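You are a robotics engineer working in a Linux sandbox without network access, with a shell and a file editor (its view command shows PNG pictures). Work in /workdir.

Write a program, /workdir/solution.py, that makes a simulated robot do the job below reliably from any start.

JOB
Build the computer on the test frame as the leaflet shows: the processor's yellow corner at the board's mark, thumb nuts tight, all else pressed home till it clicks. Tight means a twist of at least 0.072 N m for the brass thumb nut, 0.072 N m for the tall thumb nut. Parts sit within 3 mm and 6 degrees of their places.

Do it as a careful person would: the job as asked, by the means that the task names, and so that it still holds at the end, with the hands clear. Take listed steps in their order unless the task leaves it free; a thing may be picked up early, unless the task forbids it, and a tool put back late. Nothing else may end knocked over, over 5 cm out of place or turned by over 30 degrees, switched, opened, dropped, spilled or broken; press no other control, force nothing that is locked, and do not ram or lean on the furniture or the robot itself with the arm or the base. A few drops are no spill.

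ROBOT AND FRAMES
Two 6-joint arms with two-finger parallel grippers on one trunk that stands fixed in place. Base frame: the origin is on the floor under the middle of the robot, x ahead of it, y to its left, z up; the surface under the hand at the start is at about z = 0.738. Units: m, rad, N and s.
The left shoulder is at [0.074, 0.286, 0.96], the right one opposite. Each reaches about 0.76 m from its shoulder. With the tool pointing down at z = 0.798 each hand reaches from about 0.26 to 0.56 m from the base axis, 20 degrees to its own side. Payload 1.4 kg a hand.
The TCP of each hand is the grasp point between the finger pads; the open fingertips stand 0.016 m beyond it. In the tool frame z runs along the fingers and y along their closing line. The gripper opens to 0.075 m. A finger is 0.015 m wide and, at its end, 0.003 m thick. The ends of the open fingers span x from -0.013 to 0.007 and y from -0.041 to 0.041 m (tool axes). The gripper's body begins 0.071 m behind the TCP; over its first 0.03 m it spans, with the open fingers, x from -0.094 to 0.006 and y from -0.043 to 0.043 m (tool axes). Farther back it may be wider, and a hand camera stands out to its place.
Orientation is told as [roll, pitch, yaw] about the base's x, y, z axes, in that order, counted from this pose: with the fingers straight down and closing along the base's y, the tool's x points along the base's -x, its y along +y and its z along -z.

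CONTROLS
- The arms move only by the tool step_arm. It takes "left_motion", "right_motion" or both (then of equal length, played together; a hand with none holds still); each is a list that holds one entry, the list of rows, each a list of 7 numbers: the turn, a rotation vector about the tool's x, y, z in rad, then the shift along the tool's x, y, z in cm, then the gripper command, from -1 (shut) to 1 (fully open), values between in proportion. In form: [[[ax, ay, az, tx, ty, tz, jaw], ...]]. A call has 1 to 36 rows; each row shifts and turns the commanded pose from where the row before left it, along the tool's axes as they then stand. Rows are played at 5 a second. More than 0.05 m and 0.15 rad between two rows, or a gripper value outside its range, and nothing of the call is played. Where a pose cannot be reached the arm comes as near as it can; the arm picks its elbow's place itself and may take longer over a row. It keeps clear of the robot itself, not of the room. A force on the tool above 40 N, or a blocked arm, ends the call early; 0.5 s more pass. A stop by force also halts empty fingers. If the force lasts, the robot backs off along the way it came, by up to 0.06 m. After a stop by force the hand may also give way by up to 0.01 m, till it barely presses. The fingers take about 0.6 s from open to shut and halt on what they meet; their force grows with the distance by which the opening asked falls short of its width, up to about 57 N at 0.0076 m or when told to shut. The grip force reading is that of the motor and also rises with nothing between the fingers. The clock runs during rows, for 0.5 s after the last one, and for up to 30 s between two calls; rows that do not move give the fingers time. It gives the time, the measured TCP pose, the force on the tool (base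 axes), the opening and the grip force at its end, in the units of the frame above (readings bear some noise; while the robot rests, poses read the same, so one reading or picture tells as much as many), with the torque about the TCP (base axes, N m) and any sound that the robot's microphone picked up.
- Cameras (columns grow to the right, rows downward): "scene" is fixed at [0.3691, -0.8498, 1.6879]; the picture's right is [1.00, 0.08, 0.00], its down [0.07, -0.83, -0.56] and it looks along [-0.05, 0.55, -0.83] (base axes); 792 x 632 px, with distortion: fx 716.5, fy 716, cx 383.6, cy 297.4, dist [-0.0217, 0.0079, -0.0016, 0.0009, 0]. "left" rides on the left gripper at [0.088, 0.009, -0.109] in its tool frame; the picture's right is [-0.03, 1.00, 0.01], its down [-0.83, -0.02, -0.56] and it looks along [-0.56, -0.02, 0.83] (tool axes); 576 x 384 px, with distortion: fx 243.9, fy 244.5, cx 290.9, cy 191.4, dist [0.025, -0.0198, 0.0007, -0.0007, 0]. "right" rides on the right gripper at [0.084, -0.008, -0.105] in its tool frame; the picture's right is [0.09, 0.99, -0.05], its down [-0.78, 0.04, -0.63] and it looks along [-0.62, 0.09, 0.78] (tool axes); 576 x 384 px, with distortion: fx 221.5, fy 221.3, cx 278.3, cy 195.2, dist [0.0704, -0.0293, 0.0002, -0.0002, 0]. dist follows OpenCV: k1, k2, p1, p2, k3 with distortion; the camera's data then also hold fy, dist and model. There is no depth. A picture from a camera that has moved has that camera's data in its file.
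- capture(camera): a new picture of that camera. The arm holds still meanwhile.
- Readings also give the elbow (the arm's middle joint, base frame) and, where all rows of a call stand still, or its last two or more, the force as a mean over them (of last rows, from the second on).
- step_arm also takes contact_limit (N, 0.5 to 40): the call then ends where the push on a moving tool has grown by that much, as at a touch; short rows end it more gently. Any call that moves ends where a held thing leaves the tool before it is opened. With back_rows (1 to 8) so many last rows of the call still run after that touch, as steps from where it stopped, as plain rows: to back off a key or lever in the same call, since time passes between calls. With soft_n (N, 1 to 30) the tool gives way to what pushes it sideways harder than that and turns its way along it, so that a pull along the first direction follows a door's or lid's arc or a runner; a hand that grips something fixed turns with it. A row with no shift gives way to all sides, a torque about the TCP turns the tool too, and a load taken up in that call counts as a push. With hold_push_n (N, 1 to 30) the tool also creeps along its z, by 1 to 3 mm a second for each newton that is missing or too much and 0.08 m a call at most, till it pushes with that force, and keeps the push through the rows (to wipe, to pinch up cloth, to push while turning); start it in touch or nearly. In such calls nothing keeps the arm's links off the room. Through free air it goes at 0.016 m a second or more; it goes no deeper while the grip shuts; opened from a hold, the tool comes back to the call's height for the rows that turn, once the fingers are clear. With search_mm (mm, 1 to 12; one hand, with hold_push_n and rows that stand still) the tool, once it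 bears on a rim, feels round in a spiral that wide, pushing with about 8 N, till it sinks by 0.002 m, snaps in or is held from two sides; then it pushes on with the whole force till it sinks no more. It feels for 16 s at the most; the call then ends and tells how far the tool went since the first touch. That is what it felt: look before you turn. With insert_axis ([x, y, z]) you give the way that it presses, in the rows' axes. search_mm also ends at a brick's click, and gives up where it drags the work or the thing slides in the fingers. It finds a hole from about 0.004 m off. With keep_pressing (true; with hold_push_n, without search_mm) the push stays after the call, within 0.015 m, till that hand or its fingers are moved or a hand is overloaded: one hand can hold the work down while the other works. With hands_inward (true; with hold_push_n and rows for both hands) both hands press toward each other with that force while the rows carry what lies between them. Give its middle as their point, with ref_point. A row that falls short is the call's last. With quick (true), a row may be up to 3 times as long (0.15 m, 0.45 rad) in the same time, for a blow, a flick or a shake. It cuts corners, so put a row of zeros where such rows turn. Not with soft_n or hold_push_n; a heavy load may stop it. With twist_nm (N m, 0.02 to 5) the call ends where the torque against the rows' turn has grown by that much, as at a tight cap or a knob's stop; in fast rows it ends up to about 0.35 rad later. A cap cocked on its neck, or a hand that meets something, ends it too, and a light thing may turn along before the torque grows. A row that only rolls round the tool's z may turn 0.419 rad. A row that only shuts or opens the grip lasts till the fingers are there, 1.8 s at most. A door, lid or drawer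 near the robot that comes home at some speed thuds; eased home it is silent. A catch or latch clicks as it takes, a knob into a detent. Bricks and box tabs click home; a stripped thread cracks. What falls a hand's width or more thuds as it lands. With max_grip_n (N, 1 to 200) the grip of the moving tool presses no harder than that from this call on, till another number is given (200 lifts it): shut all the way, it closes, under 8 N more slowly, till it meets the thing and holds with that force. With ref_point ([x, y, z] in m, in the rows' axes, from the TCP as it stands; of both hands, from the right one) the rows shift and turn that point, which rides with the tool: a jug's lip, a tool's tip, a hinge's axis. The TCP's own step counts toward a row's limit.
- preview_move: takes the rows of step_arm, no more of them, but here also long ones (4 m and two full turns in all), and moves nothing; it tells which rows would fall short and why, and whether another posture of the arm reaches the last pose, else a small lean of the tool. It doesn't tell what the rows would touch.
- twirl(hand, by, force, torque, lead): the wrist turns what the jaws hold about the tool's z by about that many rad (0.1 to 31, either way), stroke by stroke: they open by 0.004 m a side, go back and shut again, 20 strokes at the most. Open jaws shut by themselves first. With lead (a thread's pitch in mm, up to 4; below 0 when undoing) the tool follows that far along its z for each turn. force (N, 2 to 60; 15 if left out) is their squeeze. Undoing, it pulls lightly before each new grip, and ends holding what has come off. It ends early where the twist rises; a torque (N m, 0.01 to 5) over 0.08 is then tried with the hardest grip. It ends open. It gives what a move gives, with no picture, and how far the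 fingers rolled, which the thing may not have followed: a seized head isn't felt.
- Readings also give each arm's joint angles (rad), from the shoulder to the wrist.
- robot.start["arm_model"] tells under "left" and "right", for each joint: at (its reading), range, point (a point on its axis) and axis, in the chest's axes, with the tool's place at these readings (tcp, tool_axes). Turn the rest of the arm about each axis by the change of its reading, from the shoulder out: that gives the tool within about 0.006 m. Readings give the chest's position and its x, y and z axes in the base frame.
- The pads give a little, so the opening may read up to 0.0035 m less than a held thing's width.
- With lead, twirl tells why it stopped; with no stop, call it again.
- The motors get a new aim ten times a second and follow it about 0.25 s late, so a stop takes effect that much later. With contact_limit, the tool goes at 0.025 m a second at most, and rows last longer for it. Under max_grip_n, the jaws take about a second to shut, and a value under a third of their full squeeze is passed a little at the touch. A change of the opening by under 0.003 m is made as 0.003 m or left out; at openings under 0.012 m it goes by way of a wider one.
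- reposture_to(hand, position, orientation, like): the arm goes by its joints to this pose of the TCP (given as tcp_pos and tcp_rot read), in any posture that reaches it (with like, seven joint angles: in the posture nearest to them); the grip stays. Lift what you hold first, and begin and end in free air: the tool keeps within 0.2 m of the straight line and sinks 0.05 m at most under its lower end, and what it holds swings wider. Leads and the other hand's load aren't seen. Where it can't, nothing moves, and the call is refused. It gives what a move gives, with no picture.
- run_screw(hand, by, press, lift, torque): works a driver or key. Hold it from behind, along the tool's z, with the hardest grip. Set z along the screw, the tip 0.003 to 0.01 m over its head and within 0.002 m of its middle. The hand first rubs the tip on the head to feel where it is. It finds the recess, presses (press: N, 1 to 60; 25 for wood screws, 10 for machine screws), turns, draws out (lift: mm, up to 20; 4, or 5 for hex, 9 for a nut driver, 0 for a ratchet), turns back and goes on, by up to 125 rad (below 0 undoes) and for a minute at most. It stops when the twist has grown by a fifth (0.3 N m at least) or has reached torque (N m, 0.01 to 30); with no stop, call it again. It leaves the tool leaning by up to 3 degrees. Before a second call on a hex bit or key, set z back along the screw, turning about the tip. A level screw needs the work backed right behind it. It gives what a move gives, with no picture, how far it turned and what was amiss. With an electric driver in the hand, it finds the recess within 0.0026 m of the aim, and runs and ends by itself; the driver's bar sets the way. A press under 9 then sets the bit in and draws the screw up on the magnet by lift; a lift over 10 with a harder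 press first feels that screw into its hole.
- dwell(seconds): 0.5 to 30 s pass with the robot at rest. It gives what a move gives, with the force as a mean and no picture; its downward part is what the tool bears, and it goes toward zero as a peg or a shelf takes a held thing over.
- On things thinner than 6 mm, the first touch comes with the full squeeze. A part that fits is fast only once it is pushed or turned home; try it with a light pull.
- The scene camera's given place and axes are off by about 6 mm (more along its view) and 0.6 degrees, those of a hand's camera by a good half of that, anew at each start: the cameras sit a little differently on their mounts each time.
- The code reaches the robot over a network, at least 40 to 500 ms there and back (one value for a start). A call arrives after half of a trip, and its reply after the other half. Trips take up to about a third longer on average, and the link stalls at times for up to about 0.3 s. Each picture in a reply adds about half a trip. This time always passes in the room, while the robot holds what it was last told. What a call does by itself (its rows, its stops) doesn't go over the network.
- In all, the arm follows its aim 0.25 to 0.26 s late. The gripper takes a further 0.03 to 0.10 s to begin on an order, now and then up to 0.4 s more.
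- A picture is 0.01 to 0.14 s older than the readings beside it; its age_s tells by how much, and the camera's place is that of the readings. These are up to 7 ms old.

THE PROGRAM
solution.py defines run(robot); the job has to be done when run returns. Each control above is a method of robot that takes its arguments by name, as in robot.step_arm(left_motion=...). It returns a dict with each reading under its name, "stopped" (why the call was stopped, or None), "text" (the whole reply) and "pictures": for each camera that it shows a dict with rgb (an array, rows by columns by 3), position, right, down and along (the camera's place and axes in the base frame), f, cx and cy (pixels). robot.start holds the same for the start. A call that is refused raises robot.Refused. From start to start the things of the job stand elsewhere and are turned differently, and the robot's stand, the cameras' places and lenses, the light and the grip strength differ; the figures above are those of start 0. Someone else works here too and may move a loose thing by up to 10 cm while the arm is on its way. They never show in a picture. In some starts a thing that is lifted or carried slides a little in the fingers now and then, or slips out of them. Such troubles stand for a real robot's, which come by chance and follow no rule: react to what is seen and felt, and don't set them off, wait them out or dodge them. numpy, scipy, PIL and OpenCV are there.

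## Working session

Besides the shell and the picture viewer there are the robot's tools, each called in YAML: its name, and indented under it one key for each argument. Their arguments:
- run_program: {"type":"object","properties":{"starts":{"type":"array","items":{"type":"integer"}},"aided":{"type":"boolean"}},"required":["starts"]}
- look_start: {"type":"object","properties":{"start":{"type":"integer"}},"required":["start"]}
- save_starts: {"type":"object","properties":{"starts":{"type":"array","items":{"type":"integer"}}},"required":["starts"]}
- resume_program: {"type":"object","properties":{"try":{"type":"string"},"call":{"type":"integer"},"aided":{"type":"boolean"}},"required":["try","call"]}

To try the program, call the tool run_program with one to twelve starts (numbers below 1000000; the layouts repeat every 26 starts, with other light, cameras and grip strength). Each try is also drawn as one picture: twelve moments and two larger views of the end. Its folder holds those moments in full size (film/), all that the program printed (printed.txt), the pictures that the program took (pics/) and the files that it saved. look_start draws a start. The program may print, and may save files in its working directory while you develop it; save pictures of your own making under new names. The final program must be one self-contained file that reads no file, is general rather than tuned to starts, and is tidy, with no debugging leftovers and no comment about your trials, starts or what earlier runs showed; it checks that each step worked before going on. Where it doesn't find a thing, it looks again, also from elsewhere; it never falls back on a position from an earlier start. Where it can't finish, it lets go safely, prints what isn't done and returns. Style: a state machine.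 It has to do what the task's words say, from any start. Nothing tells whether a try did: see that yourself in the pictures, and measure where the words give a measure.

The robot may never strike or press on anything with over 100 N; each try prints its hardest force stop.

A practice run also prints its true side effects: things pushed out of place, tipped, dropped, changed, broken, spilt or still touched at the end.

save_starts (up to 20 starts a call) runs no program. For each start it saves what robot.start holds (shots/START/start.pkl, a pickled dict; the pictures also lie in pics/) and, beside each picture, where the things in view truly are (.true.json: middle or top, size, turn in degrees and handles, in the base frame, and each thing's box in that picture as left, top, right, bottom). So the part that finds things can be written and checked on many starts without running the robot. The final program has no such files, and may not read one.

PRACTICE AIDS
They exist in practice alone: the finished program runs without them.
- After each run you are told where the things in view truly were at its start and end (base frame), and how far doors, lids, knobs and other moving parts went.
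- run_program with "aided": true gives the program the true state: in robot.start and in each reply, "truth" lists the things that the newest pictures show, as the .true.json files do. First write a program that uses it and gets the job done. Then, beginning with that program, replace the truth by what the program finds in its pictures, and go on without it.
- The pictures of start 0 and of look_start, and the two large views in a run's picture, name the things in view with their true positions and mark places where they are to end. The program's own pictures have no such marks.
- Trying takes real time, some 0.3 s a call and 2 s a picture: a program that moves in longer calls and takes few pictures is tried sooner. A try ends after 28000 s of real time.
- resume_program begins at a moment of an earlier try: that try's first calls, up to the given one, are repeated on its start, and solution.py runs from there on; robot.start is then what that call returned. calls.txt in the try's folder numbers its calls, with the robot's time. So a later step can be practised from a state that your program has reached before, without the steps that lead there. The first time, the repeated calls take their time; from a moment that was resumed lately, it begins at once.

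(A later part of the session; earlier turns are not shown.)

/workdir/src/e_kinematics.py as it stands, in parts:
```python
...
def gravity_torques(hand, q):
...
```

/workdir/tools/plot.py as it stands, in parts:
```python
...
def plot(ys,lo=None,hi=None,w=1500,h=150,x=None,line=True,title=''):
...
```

```bash
cd /workdir && cat dev/exp.py dev/core.py dev/mfit.py dev/pmodels.py; cat solution.py; cat tools/mont.py tools/truth.py tools/plot.py
```

```text
"""aided experiments on top of the final layers"""
import os; os.environ['OMP_NUM_THREADS']='1';os.environ['OPENBLAS_NUM_THREADS']='1'
import sys; sys.path[:0]=['/workdir/dev','/workdir/tools']
from mfit import *
from core import *
import base0, traceback
def shape_of(n):
    f=f'/workdir/data/{n}.pkl'; return Shape(getattr(pmodels,n)(P(pickle.load(open(f,'rb'))[0] if os.path.exists(f) else None)))
NAMES={'test frame':'frame','mainboard':'board','processor':'cpu','heat sink':'sink','brass thumb nut':'brass','tall thumb nut':'tall','storage module':'ssd','cooling fan':'fan','fan guard':'guard','memory module':'ram','network card':'card','yellow boot stick':'stick'}
class Exp:
    def __init__(s,robot):
        s.robot=robot; s.b=Belief(); s.arms={h:Arm(robot,h,s.b) for h in SHOULDER}; s.log=[]
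        s.TT=robot.start['truth']; s.L,s.R=s.arms['left'],s.arms['right']
        t=[t for t in s.TT if t['name']=='test frame'][0]
        s.scale=Unknown(s.b,[t['size'][0]/.21],.003); s.table=Unknown(s.b,[t['foot_top_z'][0]],.0005); s.th={}; s.sh={}
        for t in s.TT:
            n=NAMES.get(t['name'])
            if n is None: continue
            k=n+(str(sum(x.startswith(n) for x in s.th)) if n in('brass','tall','ram') else ''); s.sh[k]=shape_of(n)
            s.th[k]=UnknownPose(s.b,shift((*t['centre'][:2],t['foot_top_z'][0]))@turn(2,t['yaw']*DEG),spread((.03,.03,.4),(.4,.4,.4)))
        s.boxes=base0.tboxes(s.TT)
    def W(s,k,p=(0,0,0)): return s.th[k].T@shift(np.array(p)*MM*s.scale.value[0])
    def snap(s,h,tag=''):
        a=s.arms.get(h); pic=a.capture() if a else s.robot.capture(camera=h)['pictures'][h]
        s.log.append(dict(tag=tag,cam=h,pic=pic,C=a.camera().T if a else None,tool={h:a.tool().T for h,a in s.arms.items()},opening={h:a.opening for h,a in s.arms.items()},th={k:t.T for k,t in s.th.items()},scale=s.scale.value[0],
             q=a and a.q,cmd=a and a.command,side=a and a.side))
        return pic
    def measure(s,h,pic,k,v=None):
        a=s.arms[h]
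        if v is None: v=mkview(pic); v.valid[205:]=False
        G=a.camera().inverse()@s.th[k].placed(); sc=s.scale.value[0]
        T=G.T.copy(); T[:3,3]/=sc; J=G.J.copy(); J[3:]/=sc; J[3:]-=np.outer(T[:3,:3].T@T[:3,3]/sc,s.scale.J[0])
        S=s.b.covariance(J)+spread(.3,.5); Ls=np.linalg.cholesky(S); rng=np.random.default_rng(0)
        wide=np.sqrt(np.trace(S[3:,3:]))>.004; best=None
        for i in range(30 if wide else 1):
            f=Fit(v,s.sh[k],T@from_twist(Ls@rng.normal(size=6)*(i>0)),S*2,reaches=(20,10,5,3,2) if wide else (6,3,2))
            if best is None or f.quality>best.quality: best=f
            if best.quality>.58: break
        f=best; miss=to_twist(inverse(T)@f.pose); H=f.information/4; miss=miss+np.linalg.solve(f.information+np.linalg.inv(S)*.01,f.gradient)
        print('see',h,k,'q %.2f'%f.quality,'sur %.1f'%s.b.surprise(J,miss,H),(miss*1e3).round(1))
        if f.quality>.4: s.b.update(J,miss,H)
    def go(s,h,T,up=.08):
        a=s.arms[h]
        def raised(T):
            for u in (1,.5,0):
              for back in (0,.03,.06):
                r=T[:3,3]-SHOULDER[h]; r[2]=0; U=shift(UP*u*max(0,s.table.value[0]+.05+up-T[2,3])-unit(r)*back)@T
                if a.room(U)[1]>.05: return U
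            return T
        A=a.tool().T; A1,B1=raised(A),raised(T); F=a.footing().T
        q0,q1=(joints_for(h,inverse(F)@X)[0] for X in (A1,B1))
        a.follow([*between(A,A1,[.5,1]),*(F@tool_pose(h,np.linspace(q0,q1,3)[1:])),*between(B1,T,[.5,.9,1])])
    def tour(s,h,k,n=4,dists=(.2,.26),fit=None,p=(0,0,10),clear=.03,tag=None,down=-.5):
        a=s.arms[h]
        class B: mount={h:a.mount.T}
        V=[v for v in base0.views(B,h,s.W(k,p)[:3,3],dists,s.boxes,clear=clear) if v[1][2]<down and a.room(v[0])[1]>.1]
        for v in base0.spread(V,n):
            s.go(h,v[0]); pic=s.snap(h,tag or k)
            for kk in ([k] if fit is None else fit): s.measure(h,pic,kk)
    def park(s,h): s.go(h,shift((.28,.42*(1 if h=='left' else -1),.95))@turn(2,.5*(1 if h=='left' else -1))@DOWN)
    def truth(s,name,cam='scene'):
        for t in s.robot.capture(camera=cam)['truth']:
            if name in t['name']: print('TRUTH',{k:v for k,v in t.items() if k not in('box','size')})
    def say(s,h,tag,T=None):
        a=s.arms[h]; r=a.reply; X=a.tool().T
        extra=[l for l in a.heard.replace('chest axes','\nchest').split('\n') if l and not l.startswith(('left_','right_','clock','chest','left joints','right joints'))]; a.heard=''
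        print(tag,'t %.0f'%r['clock'],'at',(X[:3,3]*1e3).round(1),'' if T is None else 'err %s %s'%(((X[:3,3]-T[:3,3])*1e3).round(1),(to_twist(inverse(T)@X)[:3]*1e3).round(0)),'F',r[h+'_force'],'M',r[h+'_ft_torque'],'op %.1f'%(a.opening*1e3),extra or '')
    def save(s): pickle.dump(s.log,open('log.pkl','wb'))
def wrap(fn):
    def run(robot):
        e=Exp(robot)
        try: fn(e)
        except Exception: traceback.print_exc(file=sys.stdout)
        e.save(); print('\n'*2000)
    return run
def hand(place,yaw,lean=0): return shift(place)@turn(2,yaw)@turn(1,-lean)@DOWN
import glob as _g
for _f in sorted(_g.glob('/workdir/src/[a-z]_*.py')):
    exec(compile(open(_f).read(),_f,'exec'))
np.set_printoptions(precision=4,suppress=True,linewidth=170)
import sys; sys.path[:0]=['/workdir/dev','/workdir/tools']
from core import *
import pmodels, pickle, json, os
from mont import mont
def camT(p):
    u,_,v=np.linalg.svd(np.c_[p['right'],p['down'],p['along']]); return pose(u@v,p['position'])
class P:
    def __init__(s,v=None): s.v=dict(v or {})
    def __call__(s,k,d): return s.v.setdefault(k,float(d))
def mkview(pic):
    v=View(pic); f=colour_features(v.rgb[10:200:3,::3]).reshape(-1,3)
    m=(f[:,1]>.02)&(f[:,1]<.35)&(f[:,2]<-.15)&(f[:,2]>-.7)
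    t=np.median(f[m],0) if m.sum()>200 else np.array([np.percentile(f[:,0],70),.15,-.35]); v.palette[:,0]+=t[0]; v.palette[0,1:3]=t[1:]
    return v
def spread(r,t): return np.diag(np.r_[np.broadcast_to(r,3)*DEG,np.broadcast_to(t,3)*MM]**2)
def overlay(v,shape,T,size=320,others=(),pad=1.1):
    o=Outline(v,shape,T,others,2,1500)
    U=np.clip(v.project(apply(T,shape.corners)),0,v.size); c=(U.min(0)+U.max(0))/2; r=max((U.max(0)-U.min(0)).max()/2*pad+5,12); s=size/2/r
    M=np.array([[s,0,size/2-s*c[0]],[0,s,size/2-s*c[1]]])
    im=cv2.warpAffine(np.clip(v.rgb[:,:,::-1],0,255),M,(size,size),flags=cv2.INTER_CUBIC); im=(255*(np.clip(im,0,255)/255)**.7).astype(np.uint8)
    if len(o.points):
      miss,sure=o.pull(T,.8)
      for u,k in zip(o.pixels,sure): cv2.circle(im,tuple(((u*s+M[:,2])*16).astype(int)),10,(255,255,0) if k>.4 else (255,0,255),-1,cv2.LINE_AA,4)
    return im
def multi(v,shape,T,rot=4,tr=6,n=12,rng=np.random.default_rng(0),others=()):
    best=None
    for k in range(n):
        G=T@from_twist(np.r_[rng.normal(size=3)*rot*DEG*.4,rng.normal(size=3)*tr*MM*.6]*(k>0))
        f=Fit(v,shape,G,spread(rot*.5,tr),others,reaches=(20,10,5,3))
        if best is None or f.quality>best.quality: best=f
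    return best
def bundle(fn,p,obs,fixed=(),iters=(4,3,3,2,2,2),psig=2.):
    """obs: list of [view,T,T0]"""
    fn(p); names=[k for k in p.v if k not in fixed]; p0=np.array([p.v[k] for k in names])
    for reach in iters:
        sh=Shape(fn(p)); D=[]
        for k in names:
            q=P(p.v); q.v[k]+=.01; D.append((np.array([s.corners[[a,b]] for s in fn(q) for a,b,*_ in s.edges()])-sh.ends)/.01)
        D=np.array(D); n=len(names); H=np.eye(n)/psig**2; g=(p0-np.array([p.v[k] for k in names]))/psig**2; back=[]
        for ob in obs:
            v,T=ob[:2]; f=Fit(v,sh,T,spread(2,5),reaches=(reach,)); T=ob[1]=f.pose
            o=Outline(v,sh,T,(),reach,1500)
            if len(o.points)<10: continue
            miss,sure=o.pull(T,max(.7,reach*.4)); J=o.motion(T); w=o.weights(sure)
            dP=D[:,o.edge,0]*(1-o.along)[:,None]+D[:,o.edge,1]*o.along[:,None]
            K=(dP*J[:,3:]).sum(-1).T
            A=(J.T*w)@J+np.linalg.inv(spread(5,10)); B=(J.T*w)@K; a=(J.T*w)@miss
            H+=(K.T*w)@K-B.T@np.linalg.solve(A,B); g+=(K.T*w)@miss-B.T@np.linalg.solve(A,a); back.append((ob,A,B,a))
        d=np.linalg.solve(H,g)
        for k,x in zip(names,d): p.v[k]+=x
        for ob,A,B,a in back: ob[1]=ob[1]@from_twist(np.linalg.solve(A,a-B@d))
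    sd=np.sqrt(np.diag(np.linalg.inv(H)))
    print('  '.join(f'{k}={p.v[k]:.2f}({s:.2f})' for k,s in zip(names,sd)))
    return Shape(fn(p))
def logs():
    return pickle.load(open('/workdir/runs/006_start23/log.pkl','rb'))[:-1]+pickle.load(open('/workdir/runs/007_start23/log.pkl','rb'))[:-1]
"""parametric models for dimension fitting; p(name, default)"""
from core import *
import os
def walls(x,y,hx,hy,ix,iy,z,m):
    return [box(about(x,hx),(y+iy,y+hy),z,m),box(about(x,hx),(y-hy,y-iy),z,m),box((x-hx,x-ix),about(y,iy),z,m),box((x+ix,x+hx),about(y,iy),z,m)]
def board(p):
    t=p('t',1.6); e=.04
    S=[box(85,85,(0,t),'green')]
    ix,iy,iz=(p('io_x0',-43),p('io_x1',43)),(p('io_y0',63),p('io_y1',83)),p('io_z',31.6)
    S+=[box(ix,iy,(t,iz-e),'mirror'),box(ix,iy,(iz-e,iz),'steel')]
    for k in range(7):
        a=(p('cap_x',-4)+p('cap_dx',10.5)*(k-3),p('cap_y',50),p('cap_r',3.15))
        S+=[rod(*a,(t,p('cap_z',8.6)),'steel',10)]
    cx,cy,h=p('cx',-4),p('cy',10),p('sock_h',24); z=p('sock_z',4.6); zb=p('br_z',7.2); bl=p('br_l',13); bi=p('br_i',20.5)
    S+=[box(about(cx,h),about(cy,h),(t,z),'white'),box(about(cx,p('gold',17)),about(cy,p('gold',17)),(z,z+e),'yellow')]
    for a in(-1,1):
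        for b in(-1,1):
            S+=[box((cx+a*bl,cx+a*h),(cy+b*bi,cy+b*h),(z,zb),'white'),box((cx+a*bi,cx+a*h),(cy+b*bl,cy+b*bi),(z,zb),'white')]
        S+=[rod(cx+a*p('post',45),cy,p('post_r',3.5),(t,p('post_z',14)),'black'),rod(cx+a*p('post',45),cy,1.5,(p('post_z',14),p('stud_z',26)),'steel',8)]
    S+=[box(about(p('ssd_x',69),p('ssd_hx',3)),about(p('ssd_y',14),p('ssd_hy',15)),(t,p('ssd_z',5.6)),'white')]
    x,y,z=p('card_x',-73),p('card_y',0),p('card_z',8.6)
    S+=[box(about(x,p('card_hx',3.75)),about(y,p('card_hy',23.5)),(t,z),'white'),box(about(x,p('card_ix',1)),about(y,p('card_iy',20.5)),(z,z+e),'black')]
    for y in (p('ram_y0',-38),p('ram_y1',-62)):
        S+=[box(about(p('ram_x',0),p('ram_hx',69)),about(y,p('ram_hy',3.5)),(t,p('ram_z',7.6)),'black')]
    x,y,z=p('usb_x',1),p('usb_y',-79.5),p('usb_z',13.6)
    X,Y=about(x,p('usb_hx',7.5)),about(y,p('usb_hy',4))
    S+=[box(X,Y,(t,z-e),'mirror'),box(X,Y,(z-e,z),'steel'),box(about(x,p('usb_ix',6.2)),about(y,p('usb_iy',2.5)),(z,z+e),'blue')]
    x,y,l=p('tri_x',-37),p('tri_y',-22),p('tri_l',9)
    S+=[prism([(x,y),(x+l,y),(x,y+l)],(t,t+e),'yellow')]
    for k,(x,y) in enumerate([(-78.7,-80),(78.7,-80),(78.7,75),(-78.7,52)]):
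        S+=[rod(p(f'hx{k}',x),p(f'hy{k}',y),p('hole_r',2),(t,t+e),'table',10)]
    return S
def frame(p):
    z0,z1=p('z0',8),p('z1',13); e=.04
    S=[box(105,p('hy',100),(z0,z1),'slate'),box(about(p('sx',0),p('shx',40)),(p('sy0',88),p('sy1',96)),(z1,z1+e),'yellow')]
    for k,(x,y) in enumerate([(-78,-78),(78,-78),(78,78),(-78,56)]):
        x,y=x+p('ox',0),y+p('oy',0)
        S+=[rod(x,y,p('r',3.3),(z1,p('z2',24)),'brass',12),rod(x,y,p('rs',1.5),(p('z2',24),p('z3',34)),'steel',8),rod(x,y,(p('rs',1.5),.5),(p('z3',34),p('z4',37)),'steel',8)]
    for a in(-1,1):
        for b in(-1,1): S+=[rod(a*p('fx',90),b*p('fy',85),p('fr',9),(0,z0),'black')]
    return S
def nut(p,L,m,hl):
    return [rod(0,0,p('fr',5.7),(0,p('fz',2)),m),rod(0,0,p('wr',4.2),(p('fz',2),p('hz',L-hl)),m),rod(0,0,p('hr',6.5),(p('hz',L-hl),L),m)]
def brass(p): return nut(p,20,'brass',11)
def tall(p): return nut(p,36,'black',12)
def cpu(p):
    t,h,z=p('t',1.6),p('h',16.5),p('z',4.4); l=p('l',9); c=p('c',16)
    return [box(20,20,(0,t),'green'),box(h,h,(t,z-.04),'mirror'),box(h,h,(z-.04,z),'steel'),prism([(-c,-c),(-c+l,-c),(-c,-c+l)],(z,z+.04),'yellow')]
def cpu_on(p):
    return cpu(p)+[box(p('bh',25),p('bh',25),(p('b0',-11.5),p('b1',-9.5)),'black'),box(p('ph',14),p('ph',14),(p('b1',-9.5),0),'black')]
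def ssd(p):
    z0,z1,z2=p('z0',3),p('z1',4.4),p('z2',7); hx,hy=p('hx',10),p('hy',28); w=p('fw',.8)
    return [box(p('cx',5),p('cy',17),(0,z0),'black'),box(p('px',11),30,(z0,z1),'green'),box(hx,hy,(z1,z2),'copper')]+[box(about((hx-w)*k/2,w),hy,(z2,p('z3',15)),'copper') for k in range(-2,3)]
def sink(p):
    z0,z1=p('z0',4),p('z1',29); e0,e1=p('e0',4),p('e1',8)
    S=[box(p('hx',30),30,(z0,z1-.04),'mirror'),box(p('hx',30),30,(z1-.04,z1),'steel')]
    for a in(-1,1):
        S+=[box((a*30,a*p('ex',53)),p('ey',7),(e0,e1),'steel'),rod(a*p('hole',45),0,p('hr',2),(e1,e1+.04),'black',10)]
        for b in(-1,1): S+=[rod(a*p('pin',25),b*p('pin',25),(1.6,1),(z1,p('z2',36)),'steel',8)]
    return S
def fan(p):
    z=p('z',15)
    S=[box(30,30,(0,z),'black'),rod(0,0,p('hub',10),(z-1,z+.04),'copper',16)]
    for a in(-1,1):
        for b in(-1,1): S+=[rod(a*p('pin',25),b*p('pin',25),p('hr',2),(z,z+.04),'finger',8)]
    return S
def guard(p):
    z=(p('z0',5),p('z1',10)); i=p('i',27); c=p('c',21)
    S=walls(0,0,30,30,i,i,z,'white')
    zr=(p('zr0',7),p('zr1',10))
    S+=[box(p('sp',1),i,zr,'white'),box(i,p('sp',1),zr,'white')]
    for a in(-1,1):
        for b in(-1,1): S+=[box((a*c,a*i),(b*c,b*i),z,'white'),rod(a*p('pin',25),b*p('pin',25),(.9,1.5),(0,z[0]),'white',6)]
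    return S
def ram(p):
    t=p('t',.65); z0=p('z0',7)
    return [box(66.7,t,(0,p('z1',31)),'green'),box(p('hx',64.5),p('hy',3.5),(z0,p('z2',33.2)),'red'),
      box((-p('gx',65),p('nx',8.5)-1.2),t+.04,(.1,p('gz',3.5)),'yellow'),box((p('nx',8.5)+1.2,p('gx',65)),t+.04,(.1,p('gz',3.5)),'yellow'),
      box((p('l0',-58),p('l1',-18)),(-p('hy',3.5)-.04,-p('hy',3.5)),(p('lz0',12),p('lz1',27)),'white')]
def stick(p):
    return [box(6,2.25,(0,12),'steel'),box(p('hx',8.5),p('hy',4),(12,52),'yellow')]
def card(p):
    t=p('t',.8); z0=p('z0',7); 
    return [box(t,(p('y0',-34),p('y0',-34)+68),(z0,p('z1',46)),'blue'),box(t,(-p('ty',20),p('ny',-8)-1),(0,z0),'blue'),box(t,(p('ny',-8)+1,p('ty',20)),(0,z0),'blue'),
      box(t+.04,(-p('ty',20)+.7,p('ny',-8)-1.7),(.3,p('gz',5)),'yellow'),box(t+.04,(p('ny',-8)+1.7,p('ty',20)-.7),(.3,p('gz',5)),'yellow'),
      box((p('cx0',-4),p('cx1',4)),(p('cy0',-18),p('cy1',4)),(p('cz0',20),p('cz1',40)),'black'),
      box((p('jx',-8),-t),(p('jy0',17),p('jy1',35)),(p('jz0',16),p('jz1',32)),'steel')]
def tray(p):
    z=p('z',3)
    S=[box(p('hx',75),(p('y0',-62),p('y1',28)),(0,z),'grey')]
    for y in(-16.5,16.5): S+=[box(p('rx',70),about(y,p('ry',3.5)),(z,p('rz',9)),'grey')]
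    S+=[box(about(p('cx',35),p('chx',24)),about(p('cy',-46),p('chy',3.5)),(z,p('cz',9)),'grey')]
    S+=[box(about(p('ux',-35),p('uhx',9)),about(p('uy',-46),p('uhy',5)),(z,p('uz',13)),'grey')]
    return S

def card(p):
    t=p('t',.8); z0=p('z0',7); ty=p('ty',20); ny=p('ny',-9)
    return [box(t,34,(z0,p('z1',46)),'blue'),box(t,(-ty,ny-1.2),(0,z0),'blue'),box(t,(ny+1.2,ty),(0,z0),'blue'),
      box(t+.04,(-ty+1,ny-2.2),(.6,p('gz',4)),'yellow'),box(t+.04,(ny+2.2,ty-1),(.6,p('gz',4)),'yellow'),
      box((p('cx0',-4),p('cx1',4)),(p('cy0',-18),p('cy1',6)),(p('cz0',20),p('cz1',42)),'black'),
      box((p('jx0',-5),p('jx',6)),(p('jy0',17),p('jy1',35)),(p('jz0',14),p('jz1',30)),'steel')]
def guard(p):
    z0=p('z0',7); z=10; i=p('i',27); c=p('c',21); w=p('w',1); e=.01
    S=[box(30,30,(z0,z),'white'),box(i,i,(z,z+e),'shade')]
    for k,r in enumerate((26,19.7,13.4,7)):
        r=p(f'r{k}',r); S+=[rod(0,0,r+w,(z,z+e*(2+2*k)),'white',24),rod(0,0,r-w,(z,z+e*(3+2*k)),'shade',24)]
    S+=[box(w,i,(z,z+.1),'white'),box(i,w,(z,z+.1),'white')]
    for a in(-1,1):
        for b in(-1,1): S+=[box((a*c,a*i),(b*c,b*i),(z,z+.1),'white'),rod(a*p('pin',25),b*p('pin',25),(.9,1.5),(0,z0),'white',6)]
    return S
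def sink(p):
    z0,z1=p('z0',3),p('z1',30); e0,e1=p('e0',5),p('e1',7); zb=p('zb',8); w=p('w',.7); hx=p('hx',29.6); N=int(os.environ.get('NF',15))
    S=[box(30,30,(z0,zb),'steel'),box(18,18,(0,z0),'steel')]+[box(about(x,w),30,(zb,z1),'steel') for x in np.linspace(-hx+w,hx-w,N)]+[box(hx-1,29,(zb,z1-1),'shade')]
    for a in(-1,1):
        S+=[box((a*30,a*p('ex',53)),p('ey',8),(e0,e1),'steel'),rod(a*45,0,p('hr',2),(e1,e1+.04),'shade',10)]
        for b in(-1,1): S+=[rod(a*25,b*25,(1.6,1),(z1,p('z2',36)),'steel',8)]
    return S
def finger(p,s=1):
    def ring(k,z,x0,x1,y0,y1,y2): 
        z=p(f'z{k}',z); x0=p(f'x0{k}',x0); x1=p(f'x1{k}',x1); y0=p(f'y0{k}',y0)
        return [(x0,s*y0,z),(x1,s*y0,z),(x1,s*p(f'y1{k}',y1),z),(x0,s*p(f'y1{k}',y1),z)]
    R=[ring(0,16,-2,7,0,2.5,2.5),ring(1,-12,-28,7,1,10,10),ring(2,-43,-70,7,2.5,22,22)]
    return [Solid(R[0],R[1],'finger'),Solid(R[1],R[2],'finger')]

def sink(p):
    z1=p('z1',30); e0,e1=p('e0',4.5),p('e1',6.5); zb=p('zb',6.5); w=p('w',.7); hx=p('hx',30); N=17
    S=[box(19,19,(0,zb),'steel')]+[box(about(x,w),30,(zb,z1-.04),'mirror') for x in (-hx+w,hx-w)]+[box(about(x,w),30,(z1-.04,z1),'steel') for x in np.linspace(-hx+w,hx-w,N)]+[box(hx-2*w,30,(zb,z1-.04),'shade')]
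    for a in(-1,1):
        S+=[box((a*19,a*53),p('ey',8),(e0,e1),'steel'),rod(a*45,0,p('hr',2),(e1,e1+.04),'shade',10)]
        for b in(-1,1): S+=[rod(a*25,b*25,(1.6,1),(z1,p('z2',36)),'steel',8)]
    return S
import sys; sys.path[:0]=['/workdir/dev','/workdir/tools']
from exp import *
@wrap
def run(e):
    a=e.R; R=[]; rng=np.random.default_rng(0)
    for T in (hand((.42,-.55,.83),-.6),hand((.33,-.3,.83),1.),hand((.62,-.4,.83),0,.6)):
        e.go('right',T); q0=joints_for('right',a.command)[0]; off=np.zeros(6); d=np.ones(6)
        for k in range(110):
            d=np.where(abs(off)>.045,-np.sign(off),np.where(rng.random(6)<.06,-d,d)); off=off+d*rng.uniform(.001,.005,6)*(1 if k<70 else 3)
            a.send([q0+off]*2); R.append((joints_for('right',a.command)[0],a.q,base0.readq('right',a.reply)))
    pickle.dump(R,open('rec.pkl','wb'))
import sys,cv2,numpy as np
def mont(files,out,cols=3,scale=1.0,crop=None):
    ims=[]
    for f in files:
        im=cv2.imread(f) if isinstance(f,str) else f
        if crop: im=im[crop[1]:crop[3],crop[0]:crop[2]]
        if scale!=1: im=cv2.resize(im,None,fx=scale,fy=scale,interpolation=cv2.INTER_CUBIC if scale>1 else cv2.INTER_AREA)
        ims.append(im)
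    h=max(i.shape[0] for i in ims);w=max(i.shape[1] for i in ims)
    rows=(len(ims)+cols-1)//cols
    M=np.zeros((rows*h,cols*w,3),np.uint8)
    for k,i in enumerate(ims):
        M[k//cols*h:k//cols*h+i.shape[0],k%cols*w:k%cols*w+i.shape[1]]=i
    cv2.imwrite(out,M)
if __name__=='__main__':
    mont(sys.argv[4:],sys.argv[1],int(sys.argv[2]),float(sys.argv[3]))
import json,pickle
def truth(s):
    T={}
    for c in ['scene','left','right']:
        for t in json.load(open(f'/workdir/shots/{s}/pics/000_{c}.true.json'))['things']:
            T[(t['name'],tuple(t['centre']))]=t
    return [T[k] for k in sorted(T)]
def start(s): return pickle.load(open(f'/workdir/shots/{s}/start.pkl','rb'))
import numpy as np, cv2
COL=[(200,0,0),(0,0,220),(0,150,0),(0,140,220),(160,0,160),(120,120,0)]
def plot(ys,lo=None,hi=None,w=1500,h=150,x=None,line=True,title=''):
    ys=[np.asarray(y,float) for y in ys]; lo=min(y.min() for y in ys) if lo is None else lo; hi=max(y.max() for y in ys) if hi is None else hi
    im=np.full((h,w,3),255,np.uint8); Y=lambda v:(h-1-(np.asarray(v)-lo)/(hi-lo)*(h-1)).astype(int)
    st=10**np.floor(np.log10((hi-lo)/2))
    for g in np.arange(np.ceil(lo/st)*st,hi,st): cv2.line(im,(0,int(Y(g))),(w,int(Y(g))),(120,)*3 if abs(g)<1e-9 else (225,)*3)
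    for y,c in zip(ys,COL):
        xx=np.arange(len(y)) if x is None else np.asarray(x); X=((xx-xx.min())/(np.ptp(xx)+1e-12)*(w-10)+5).astype(int); P=np.c_[X,Y(y)].astype(np.int32)
        if line: cv2.polylines(im,[P],False,c,1,cv2.LINE_AA)
        for p in P: cv2.circle(im,tuple(map(int,p)),1,c,-1)
    cv2.putText(im,f'{title} [{lo:.3g},{hi:.3g}] grid {st:g}',(5,12),0,.4,(0,0,0)); cv2.line(im,(0,h-1),(w,h-1),(0,0,0)); return im
```

```bash
cd /workdir && cat dev/base0.py dev/fitpart.py; cat tools/lv.py tools/ortho.py; python - <<'E'
import pickle,glob
for f in sorted(glob.glob('data/*.pkl')):
    if 'cal' in f: continue
    d=pickle.load(open(f,'rb'))
    if isinstance(d,dict): print(f,{k:round(float(v),2) for k,v in d.items()})
    else: print(f,{k:round(float(v),2) for k,v in d[0].items()} if isinstance(d[0],dict) else type(d))
E
```

```text
"""early exploration helpers"""
import numpy as np, pickle, time
from scipy.spatial.transform import Rotation
np.set_printoptions(precision=4,suppress=True,linewidth=170)
FLIP=np.diag([-1.,1,-1])
def rx(a): return Rotation.from_rotvec([a,0,0]).as_matrix()
def ry(a): return Rotation.from_rotvec([0,a,0]).as_matrix()
def rz(a): return Rotation.from_rotvec([0,0,a]).as_matrix()
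def pose(R=None,p=(0,0,0)):
    T=np.eye(4)
    if R is not None: T[:3,:3]=R
    T[:3,3]=p; return T
def inv(T): return pose(T[:3,:3].T,-T[:3,:3].T@T[:3,3])
def rotvec(R): return Rotation.from_matrix(R[:3,:3]).as_rotvec()
BASE={'left':np.array([.06,.3,.96]),'right':np.array([.06,-.3,.96])}
LO=np.array([-2.58,-1.536,.035-np.pi/2,-1.536-np.pi/2,-1.536,-2.059]); HI=np.array([2.58,2.059,3.054-np.pi/2,1.536-np.pi/2,1.536,2.059])
def links(h,q):
    out=[];T=pose(rz(q[0]),BASE[h]);out.append(T)
    for R,p in ((ry(q[1]),(.02,0,0)),(ry(q[2]),(0,0,.264)),(ry(q[3]),(.245,0,.06)),(rx(q[4]),(0,0,-.074)),(rz(q[5]),(0,0,0)),(FLIP,(-.044,0,-.1663))):
        T=T@pose(R,p);out.append(T)
    return out
def fk(h,q): return links(h,q)[-1]
def ik(h,T,margin=0.03):
    W=T[:3,3]+T[:3,:3]@[-.044,0,-.1663]-BASE[h]
    a1=np.arctan2(W[1],W[0])
    M=rz(-a1)@T[:3,:3]@FLIP
    a5=np.arcsin(-M[1,2]); p=np.arctan2(M[0,2],M[2,2]); a6=np.arctan2(M[1,0],M[1,1])
    x=np.hypot(W[0],W[1])-.02+.074*np.sin(p); z=W[2]+.074*np.cos(p)
    L1,L2=.264,np.hypot(.245,.06); c=(x*x+z*z-L1*L1-L2*L2)/(2*L1*L2)
    if abs(c)>0.985: return None
    e=np.arccos(c)
    a2=np.arctan2(x,z)-np.arctan2(L2*np.sin(e),L1+L2*np.cos(e))
    a3=e-np.arctan2(.245,.06)
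    q=np.array([a1,a2,a3,p-a2-a3,a5,a6])
    if np.any(q<LO+margin) or np.any(q>HI-margin): return None
    return q
def readq(h,r):
    q=np.array(r[h+'_joint angles'])[[0,1,3,4,5,6]]-np.array([0,0,1,1,1,0])*np.pi/2
    return q*([-1,1,1,1,1,1] if h=='left' else [1,1,1,1,-1,-1])
def readT(h,r): return pose(Rotation.from_euler('xyz',r[h+'_tcp_rot']).as_matrix()@FLIP,r[h+'_tcp_pos'])
def camT(p):
    u,_,v=np.linalg.svd(np.c_[p['right'],p['down'],p['along']]); return pose(u@v,p['position'])
class Bot:
    def __init__(s,robot):
        s.robot=robot; s.r=robot.start; s.cmd={h:readT(h,s.r) for h in BASE}; s.jaw={h:1. for h in BASE}
        s.log=[]
        s.mount={h:inv(s.cmd[h])@camT(robot.capture(camera=h)['pictures'][h]) for h in BASE}
    def T(s,h): return readT(h,s.r)
    def play(s,h,Ts,**kw):
        rows=[];c=s.cmd[h]
        for T in Ts:
            D=inv(c)@T; rows.append([*map(float,rotvec(D)),*map(float,D[:3,3]*100),float(s.jaw[h])]); c=T
        for i in range(0,len(rows),36):
            s.r=s.robot.step_arm(**{h+'_motion':[rows[i:i+36]]},**kw)
            if s.r['stopped']:
                print('STOP',s.r['stopped']); s.cmd[h]=s.T(h); return False
        s.cmd[h]=c; return True
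    def line(s,h,T,step=.04,**kw):
        A=s.cmd[h]; D=inv(A)@T; w=rotvec(D)
        n=int(max(np.linalg.norm(D[:3,3])/step,np.linalg.norm(w)/.13))+1
        return s.play(h,[A@pose(Rotation.from_rotvec(w*k/n).as_matrix(),D[:3,3]*k/n) for k in range(1,n+1)],**kw)
    def joint(s,h,T):
        q0=ik(h,s.cmd[h],-.2); q1=ik(h,T,0)
        if q0 is None: q0=readq(h,s.r)
        for n in range(1,200):
            Ts=[fk(h,q0+(q1-q0)*k/n) for k in range(n+1)]
            if all(np.linalg.norm((inv(a)@b)[:3,3])<.04 and np.linalg.norm(rotvec(inv(a)@b))<.13 for a,b in zip(Ts,Ts[1:])): break
        return s.play(h,Ts[1:])
    def snap(s,cam,tag=''):
        r=s.robot.capture(camera=cam); p=r['pictures'][cam]
        s.log.append(dict(tag=tag,cam=cam,pic=p,r={k:v for k,v in s.r.items() if k!='pictures'},cmd=dict(s.cmd),truth=r.get('truth')))
        return p
    def save(s,name='log.pkl'): pickle.dump(s.log,open(name,'wb'))
    def err(s,h):
        T=s.T(h); C=s.cmd[h]; return np.r_[(T[:3,3]-C[:3,3])*1000,np.degrees(rotvec(T[:3,:3]@C[:3,:3].T))].round(2)
def hand_pts(b,h):
    P=[(x,y,z) for x in(-.013,.007) for y in(-.041,.041) for z in(.016,)]+[(x,y,-.071) for x in(-.094,.006) for y in(-.05,.05)]
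    c=b.mount[h][:3,3]
    P+=[c+d for d in np.r_[np.eye(3),-np.eye(3)]*.02]
    return np.array(P)
def views(b,h,target,dists,zmin,pix=(0,-.3),leans=range(-30,61,15),rolls=(-30,0,30)):
    out=[];P=hand_pts(b,h)
    for yaw in range(0,360,15):
      for lean in leans:
        for roll in rolls:
          R=rz(np.radians(yaw))@ry(-np.radians(lean))@rx(np.radians(roll))@FLIP
          C=pose(R)@b.mount[h]; d=C[:3,:3]@np.r_[pix,1]; d/=np.linalg.norm(d)
          for dist in dists:
            T=pose(R,np.array(target)-d*dist-C[:3,3])
            if (P@R.T+T[:3,3])[:,2].min()<zmin or d[2]>-.15: continue
            q=ik(h,T,.06)
            if q is None: continue
            out.append((T,d,dist,q)); break
    return out
def spread(V,n):
    if not V: return []
    sel=[min(V,key=lambda v:v[1][2]+v[2])]
    while len(sel)<n:
        sel.append(max(V,key=lambda v:min(np.linalg.norm(v[1]-s[1]) for s in sel)-2*v[2]))
    return sorted(sel,key=lambda v:v[3][5])
def hop(b,h,T,up=.05):
    def raised(T):
        for u in (up,up/2,0):
          for back in (0,.03,.06):
            r=T[:3,3]-BASE[h]; r[2]=0; r/=np.linalg.norm(r)
            U=pose(None,np.array([0,0,u])-r*back)@T
            if ik(h,U) is not None: return U
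        return T
    b.joint(h,raised(b.cmd[h])); b.joint(h,raised(T)); b.joint(h,T)
def hand_pts(b,h):
    P=[]
    for z in np.arange(-.1,.017,.008):
        for x in np.linspace(max(-.095,-.012+(z-.016)*1.1),.008,6):
            for y in (-.045,.045) if z>-.06 else (-.05,0,.05): P.append((x,y,z))
    c=b.mount[h][:3,3]+[.006,0,-.008]
    P+=[c+d for d in np.r_[np.eye(3),-np.eye(3)]*.016]
    return np.array(P)
def gap(P,boxes):
    g=9
    for c,R,half in boxes:
        d=np.abs((P-c)@R)-half; g=min(g,(np.linalg.norm(np.maximum(d,0),axis=1)+np.minimum(d.max(1),0)).min())
    return g
def tboxes(TT):
    B=[(np.array([.04,0,.823]),np.eye(3),np.array([.14,.45,.035])),(np.array([.5,0,TT[0]['foot_top_z'][0]-.1]),np.eye(3),np.array([2,2,.1]))]
    for t in TT:
        s=np.array(t['size'])/2
        if t['tilt']>45: s=np.array([s.max(),s.max(),.007])
        B.append((np.array(t['centre']),rz(np.radians(t['yaw'])),s))
    return B
def views(b,h,target,dists,boxes,pix=(0,-.25),leans=range(-30,61,15),rolls=(-30,0,30),clear=.018):
    out=[];P=hand_pts(b,h)
    for yaw in range(0,360,20):
      for lean in leans:
        for roll in rolls:
          R=rz(np.radians(yaw))@ry(-np.radians(lean))@rx(np.radians(roll))@FLIP
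          for px in (pix,(0,-.5)):
           C=pose(R)@b.mount[h]; d=C[:3,:3]@np.r_[px,1]; d/=np.linalg.norm(d)
           for dist in dists:
            T=pose(R,np.array(target)-d*dist-C[:3,3])
            q=ik(h,T,.08)
            if q is None or d[2]>-.1: continue
            if gap(P@R.T+T[:3,3],boxes)<clear: continue
            out.append((T,d,dist,q)); break
    return out
def toq7(h,q):
    q=q*([-1,1,1,1,1,1] if h=='left' else [1,1,1,1,-1,-1])+np.array([0,0,1,1,1,0])*np.pi/2
    return [float(v) for v in np.r_[q[:2],0,q[2:]]]
def repost(b,h,T):
    b.r=b.robot.reposture_to(hand=h,position=[float(v) for v in T[:3,3]],orientation=[float(v) for v in Rotation.from_matrix(T[:3,:3]@FLIP).as_euler('xyz')],like=toq7(h,ik(h,T,-1)))
    b.cmd[h]=T
def hop(b,h,T,up=.05):
    def raised(T):
        for u in (up,up/2,0):
          for back in (0,.03,.06):
            r=T[:3,3]-BASE[h]; r[2]=0; r/=np.linalg.norm(r)
            U=pose(None,np.array([0,0,u])-r*back)@T
            if ik(h,U) is not None: return U
        return T
    for U in (raised(b.cmd[h]),raised(T),T):
        try: t0=b.r['clock']; repost(b,h,U)
        except b.robot.Refused as e: print('refused',e); return False
    return True
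from exp import *
def getobs(log,k,n,tag=None,z=0,rows=205):
    L=pickle.load(open(log,'rb')); sh=shape_of(n); obs=[]
    for i,l in enumerate(L):
        if l['tag']!=(tag or k): continue
        v=mkview(l['pic']); v.valid[rows:]=False
        G=inverse(l['C'])@l['th'][k]; G[:3,3]/=l['scale']; obs.append([v,G@shift((0,0,z*MM)),i])
    return obs
def crop(v,sh,T,size=300,pad=1.1):
    U=np.clip(v.project(apply(T,sh.corners)),0,v.size); c=(U.min(0)+U.max(0))/2; r=max((U.max(0)-U.min(0)).max()/2*pad+5,12); s=size/2/r
    M=np.array([[s,0,size/2-s*c[0]],[0,s,size/2-s*c[1]]])
    im=cv2.warpAffine(np.clip(v.rgb[:,:,::-1],0,255),M,(size,size),flags=cv2.INTER_CUBIC); return (255*(np.clip(im,0,255)/255)**.7).astype(np.uint8)
if __name__=='__main__':
    ims=[]
    for a in sys.argv[3:]:
        k,n=(a.split(':')*2)[:2]; sh=shape_of(n)
        ims+=[overlay(o[0],sh,o[1],280) for o in getobs(sys.argv[1],k,n)[:int(sys.argv[2])]]
    mont(ims,'/workdir/v/a.png',int(sys.argv[2]))
def common(obs,sh,reaches=(14,10,7,5,4)):
    for reach in reaches:
        O=[Outline(o[0],sh,o[1],(),reach,300) for o in obs]
        for blur in np.geomspace(.6*reach,.25*reach,5):
            H=np.linalg.inv(spread(1,5)); g=0
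            for o,ol in zip(obs,O):
                if len(ol.points)>5: a,b=ol.equations(o[1],blur); H=H+a; g=g+b
            D=from_twist(np.linalg.solve(H,g))
            for o in obs: o[1]=o[1]@D
def bundle2(fn,p,groups,fixed=(),iters=(6,5,4,4,3,3,2,2,2),psig=2.):
    fn(p); names=[k for k in p.v if k not in fixed]; p0=np.array([p.v[k] for k in names]); n=len(names); Wv=np.linalg.inv(spread(.15,.6))*4
    for obs in groups:
        for o in obs:
            if len(o)<4: o.append(o[1].copy())
    for reach in iters:
        sh=Shape(fn(p)); D=[]
        for k in names:
            q=P(p.v); q.v[k]+=.01; D.append((np.array([s.corners[[a,b]] for s in fn(q) for a,b,*_ in s.edges()])-sh.ends)/.01)
        D=np.array(D); N=n+6*len(groups); H=np.diag(np.r_[np.full(n,psig**-2),np.tile(np.diag(np.linalg.inv(spread(1,3))),len(groups))]); g=np.zeros(N); g[:n]=(p0-np.array([p.v[k] for k in names]))/psig**2; back=[]
        for gi,obs in enumerate(groups):
          E=np.zeros((6,N)); E[:,n+6*gi:n+6*gi+6]=np.eye(6)
          for ob in obs:
            v,T=ob[:2]; o=Outline(v,sh,T,(),reach,1500)
            if len(o.points)<10: continue
            miss,sure=o.pull(T,max(.7,reach*.4)); J=o.motion(T); w=o.weights(sure)
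            dP=D[:,o.edge,0]*(1-o.along)[:,None]+D[:,o.edge,1]*o.along[:,None]
            K=np.c_[(dP*J[:,3:]).sum(-1).T,np.zeros((len(w),N-n))]; r=to_twist(inverse(T)@ob[3])
            A=(J.T*w)@J+Wv; B=(J.T*w)@K-Wv@E; a=(J.T*w)@miss+Wv@r
            H+=(K.T*w)@K+E.T@Wv@E-B.T@np.linalg.solve(A,B); g+=(K.T*w)@miss-E.T@Wv@r-B.T@np.linalg.solve(A,a); back.append((ob,A,B,a,E))
        d=np.linalg.solve(H,g)
        for k,x in zip(names,d): p.v[k]+=x
        for ob,A,B,a,E in back: ob[1]=ob[1]@from_twist(np.linalg.solve(A,a-B@d)); ob[3]=ob[3]@from_twist(E@d)
    sd=np.sqrt(np.diag(np.linalg.inv(H)))
    print(fn.__name__,'  '.join(f'{k}={p.v[k]:.2f}'+(f'({s:.1f})' if s>.25 else '') for k,s in zip(names,sd)))
    pickle.dump((p.v,None),open(f'/workdir/data/{fn.__name__}.pkl','wb'))
    return Shape(fn(p))
def orth(v,T,z,half,size=420,grid=10):
    res=2*half/size; xs=(np.arange(size)+.5)*res-half; X,Y=np.meshgrid(xs,-xs)
    U=v.project(apply(T,np.c_[X.ravel(),Y.ravel(),np.full(X.size,z)]*MM)).reshape(size,size,2).astype(np.float32)
    im=cv2.remap(v.rgb[:,:,::-1].copy(),U,None,cv2.INTER_CUBIC); im=(255*(np.clip(im,0,255)/255.)**.7).astype(np.uint8); ov=im.copy()
    G=range(-(int(half)//grid)*grid,int(half)+1,grid)
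    for g in G:
        a=int((g+half)/res); cv2.line(ov,(a,0),(a,9999),(255,255,255),1); cv2.line(ov,(0,a),(9999,a),(255,255,255),1)
    im=cv2.addWeighted(im,.75,ov,.25,0)
    for g in G:
        a=int((g+half)/res); cv2.putText(im,str(g),(a-10,12),0,.35,(0,0,0)); cv2.putText(im,str(-g),(0,a+4),0,.35,(0,0,0))
    return im
import sys,pickle,cv2,numpy as np
sys.path.insert(0,'/workdir/tools')
from mont import mont
L=pickle.load(open(sys.argv[1],'rb'))
idx=eval(sys.argv[2]); cols=int(sys.argv[3]); sc=float(sys.argv[4]); crop=eval(sys.argv[5]) if len(sys.argv)>5 else None
ims=[]
for i in idx:
    im=L[i]['pic']['rgb'][:,:,::-1].copy()
    if crop: im=im[crop[1]:crop[3],crop[0]:crop[2]]
    im=cv2.resize(im,None,fx=sc,fy=sc,interpolation=cv2.INTER_CUBIC)
    im=(255*(im/255.)**.75).astype(np.uint8)
    cv2.putText(im,str(i),(5,20),0,.7,(0,255,255),2); ims.append(im)
mont(ims,'/workdir/v/a.png',cols)
import sys; sys.path[:0]=['/workdir/dev','/workdir/tools']
from draw import *
def ortho(p,T,z,half,res,C=None,grid=10):
    xs=np.arange(-half,half,res); X,Y=np.meshgrid(xs,-xs)
    P=np.c_[X.ravel(),Y.ravel(),np.full(X.size,z)]*1e-3@T[:3,:3].T+T[:3,3]
    if C is not None: p=dict(p,position=C[:3,3],right=C[:3,0],down=C[:3,1],along=C[:3,2])
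    U=proj(p,P).reshape(*X.shape,2).astype(np.float32)
    im=cv2.remap(p['rgb'][:,:,::-1],U[...,0],U[...,1],cv2.INTER_CUBIC)
    im=(255*(im/255.)**.7).astype(np.uint8); ov=im.copy()
    for g in range(-int(half)//grid*grid,int(half)+1,grid):
        a=int(round((g+half)/res)); cv2.line(ov,(a,0),(a,9999),(255,255,255),1); cv2.line(ov,(0,a),(9999,a),(255,255,255),1)
    im=cv2.addWeighted(im,.75,ov,.25,0)
    for g in range(-int(half)//grid*grid,int(half)+1,grid):
        a=int(round((g+half)/res)); cv2.putText(im,str(g),(a-10,12),0,.35,(0,255,255)); cv2.putText(im,str(-g),(0,a+4),0,.35,(0,255,255))
    return im
def pnp(p,P,U):
    K=np.array([[p['f'],0,p['cx']],[0,p['fy'],p['cy']],[0,0,1]])
    ok,r,t=cv2.solvePnP(np.array(P,float)*1e-3,np.array(U,float),K,np.array(p['dist']),flags=cv2.SOLVEPNP_SQPNP)
    return inv(pose(cv2.Rodrigues(r)[0],t[:,0]))
data/board.pkl {'t': 1.51, 'io_x0': -44.5, 'io_x1': 44.94, 'io_y0': 63.52, 'io_y1': 84.93, 'io_z': 31.1, 'cap_x': -4.27, 'cap_dx': 10.55, 'cap_y': 52.18, 'cap_r': 2.54, 'cap_z': 7.46, 'cx': -4.87, 'cy': 12.03, 'sock_h': 23.39, 'sock_z': 4.41, 'br_z': 7.06, 'br_l': 13.09, 'br_i': 20.61, 'gold': 17.03, 'post': 45.12, 'post_r': 3.98, 'post_z': 12.44, 'stud_z': 24.3, 'ssd_x': 68.42, 'ssd_hx': 2.8, 'ssd_y': 15.98, 'ssd_hy': 14.87, 'ssd_z': 6.27, 'card_x': -73.03, 'card_y': 1.99, 'card_z': 8.38, 'card_hx': 3.68, 'card_hy': 23.18, 'card_ix': 1.03, 'card_iy': 20.47, 'ram_y0': -36.01, 'ram_y1': -60.02, 'ram_x': 0.13, 'ram_hx': 68.25, 'ram_hy': 3.77, 'ram_z': 8.27, 'usb_x': 0.15, 'usb_y': -78.06, 'usb_z': 13.32, 'usb_hx': 7.79, 'usb_hy': 3.99, 'usb_ix': 6.32, 'usb_iy': 2.53, 'tri_x': -36.87, 'tri_y': -19.97, 'tri_l': 9.08, 'hx0': -77.94, 'hy0': -77.93, 'hole_r': 1.87, 'hx1': 77.76, 'hy1': -78.01, 'hx2': 77.93, 'hy2': 77.89, 'hx3': -78.02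, 'hy3': 55.78}
data/brass.pkl {'fr': 5.51, 'fz': 1.63, 'wr': 3.91, 'hz': 8.97, 'hr': 6.13}
data/card.pkl {'t': 0.61, 'z0': 7.14, 'ty': 20.01, 'ny': -9.01, 'z1': 46.18, 'gz': 4.13, 'cx0': -3.88, 'cx1': 3.77, 'cy0': -15.97, 'cy1': 6.42, 'cz0': 20.2, 'cz1': 42.03, 'jx0': -5.82, 'jx': 5.96, 'jy0': 17.3, 'jy1': 34.86, 'jz0': 14.18, 'jz1': 30.15}
data/cpu_on.pkl {'t': 1.64, 'h': 16.85, 'z': 4.3, 'l': 8.68, 'c': 15.8, 'bh': 25.23, 'b0': -11.23, 'b1': -8.62, 'ph': 13.92}
data/fan.pkl {'z': 13.46, 'hub': 10.85, 'pin': 24.76, 'hr': 1.49}
data/frame.pkl {'z0': 8.14, 'z1': 13.14, 'hy': 99.31, 'sx': -0.15, 'shx': 45.24, 'sy0': 89.23, 'sy1': 97.32, 'ox': 0.05, 'oy': 0.01, 'r': 3.64, 'z2': 25.19, 'rs': 1.26, 'z3': 33.8, 'z4': 35.77, 'fx': 90.0, 'fy': 85.0, 'fr': 9.0}
data/guard.pkl {'z0': 5.36, 'i': 26.51, 'c': 20.54, 'w': 0.96, 'r0': 26.04, 'r1': 20.03, 'r2': 13.51, 'r3': 6.98, 'pin': 25.17}
data/ram.pkl {'t': 0.52, 'z0': 5.51, 'z1': 29.3, 'hx': 63.85, 'hy': 3.32, 'z2': 31.32, 'gx': 65.59, 'nx': 10.13, 'gz': 2.76, 'l0': -58.27, 'l1': -19.48, 'lz0': 9.65, 'lz1': 26.47}
data/sink.pkl {'z1': 30.35, 'e0': 4.79, 'e1': 6.32, 'zb': 7.08, 'w': 0.79, 'hx': 30.37, 'ey': 7.7, 'hr': 2.14, 'z2': 35.83}
data/ssd.pkl {'z0': 4.79, 'z1': 6.46, 'z2': 8.25, 'hx': 10.95, 'hy': 27.92, 'fw': 0.99, 'cx': 6.35, 'cy': 16.56, 'px': 10.98, 'z3': 14.5}
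data/tall.pkl {'fr': 6.01, 'fz': 1.8, 'wr': 4.35, 'hz': 24.95, 'hr': 6.67}
```

View /workdir/start0/pics/000_scene.png

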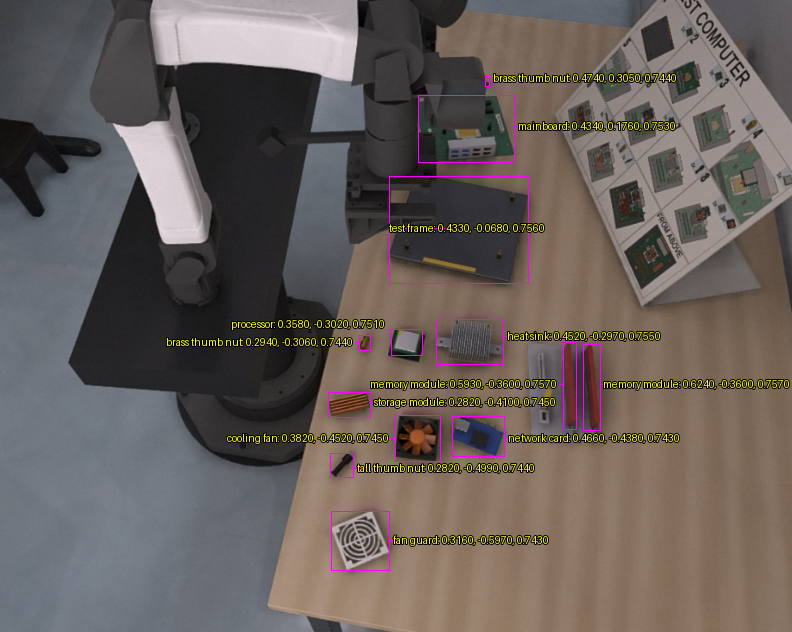

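```bash
cd /workdir && cat > /tmp/a.py <<'E'
import sys; sys.path[:0]=['/workdir/dev','/workdir/tools']
from core import *
import pickle
from plot import plot
R=np.array(pickle.load(open('runs/013_start0/rec.pkl','rb')))
c,qt,qj=R[:,0],R[:,1],R[:,2]
for s in range(3):
    sl=slice(110*s,110*s+110); d=(qt-qj)[sl]*1e3
    print(d.mean(0).round(2),d.std(0).round(2), gravity_torques('right',qj[sl].mean(0)).round(2))
print(qj[:3]); 
ims=[]
for j in range(6):
    row=[]
    for s in range(3):
        sl=slice(110*s,110*s+70)
        m=qj[sl,j].mean()
        row.append(plot([(c[sl,j]-m)*1e3,(qj[sl,j]-m)*1e3],w=480,h=150,title=f'J{j+1}'))
    ims.append(np.hstack(row))
cv2.imwrite('v/a.png',np.vstack(ims))
E
python /tmp/a.py; grep -m3 -n "joint" runs/013_start0/calls.txt | cut -c1-300
```

```text
[ 0.02  0.06 -0.05 -0.06  0.03  0.18] [0.68 1.11 1.87 1.48 0.95 0.86] [ 0.   12.21  5.21 -0.   -0.   -0.  ]
[ 0.09 -0.06 -0.08  0.06 -0.15 -0.08] [0.76 0.8  0.94 1.   0.71 0.89] [ 0.    6.77  4.26 -0.08  0.   -0.  ]
[ 0.14  0.02 -0.24  0.03 -0.04  0.09] [0.67 0.96 1.68 1.58 0.99 0.81] [ 0.   12.86  5.98  0.88 -0.05 -0.  ]
[[-0.611   0.939  -0.5168 -0.4298 -0.0072  0.01  ]
 [-0.611   0.939  -0.5198 -0.4368 -0.0052  0.012 ]
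 [-0.609   0.941  -0.5218 -0.4348 -0.0002  0.017 ]]
```

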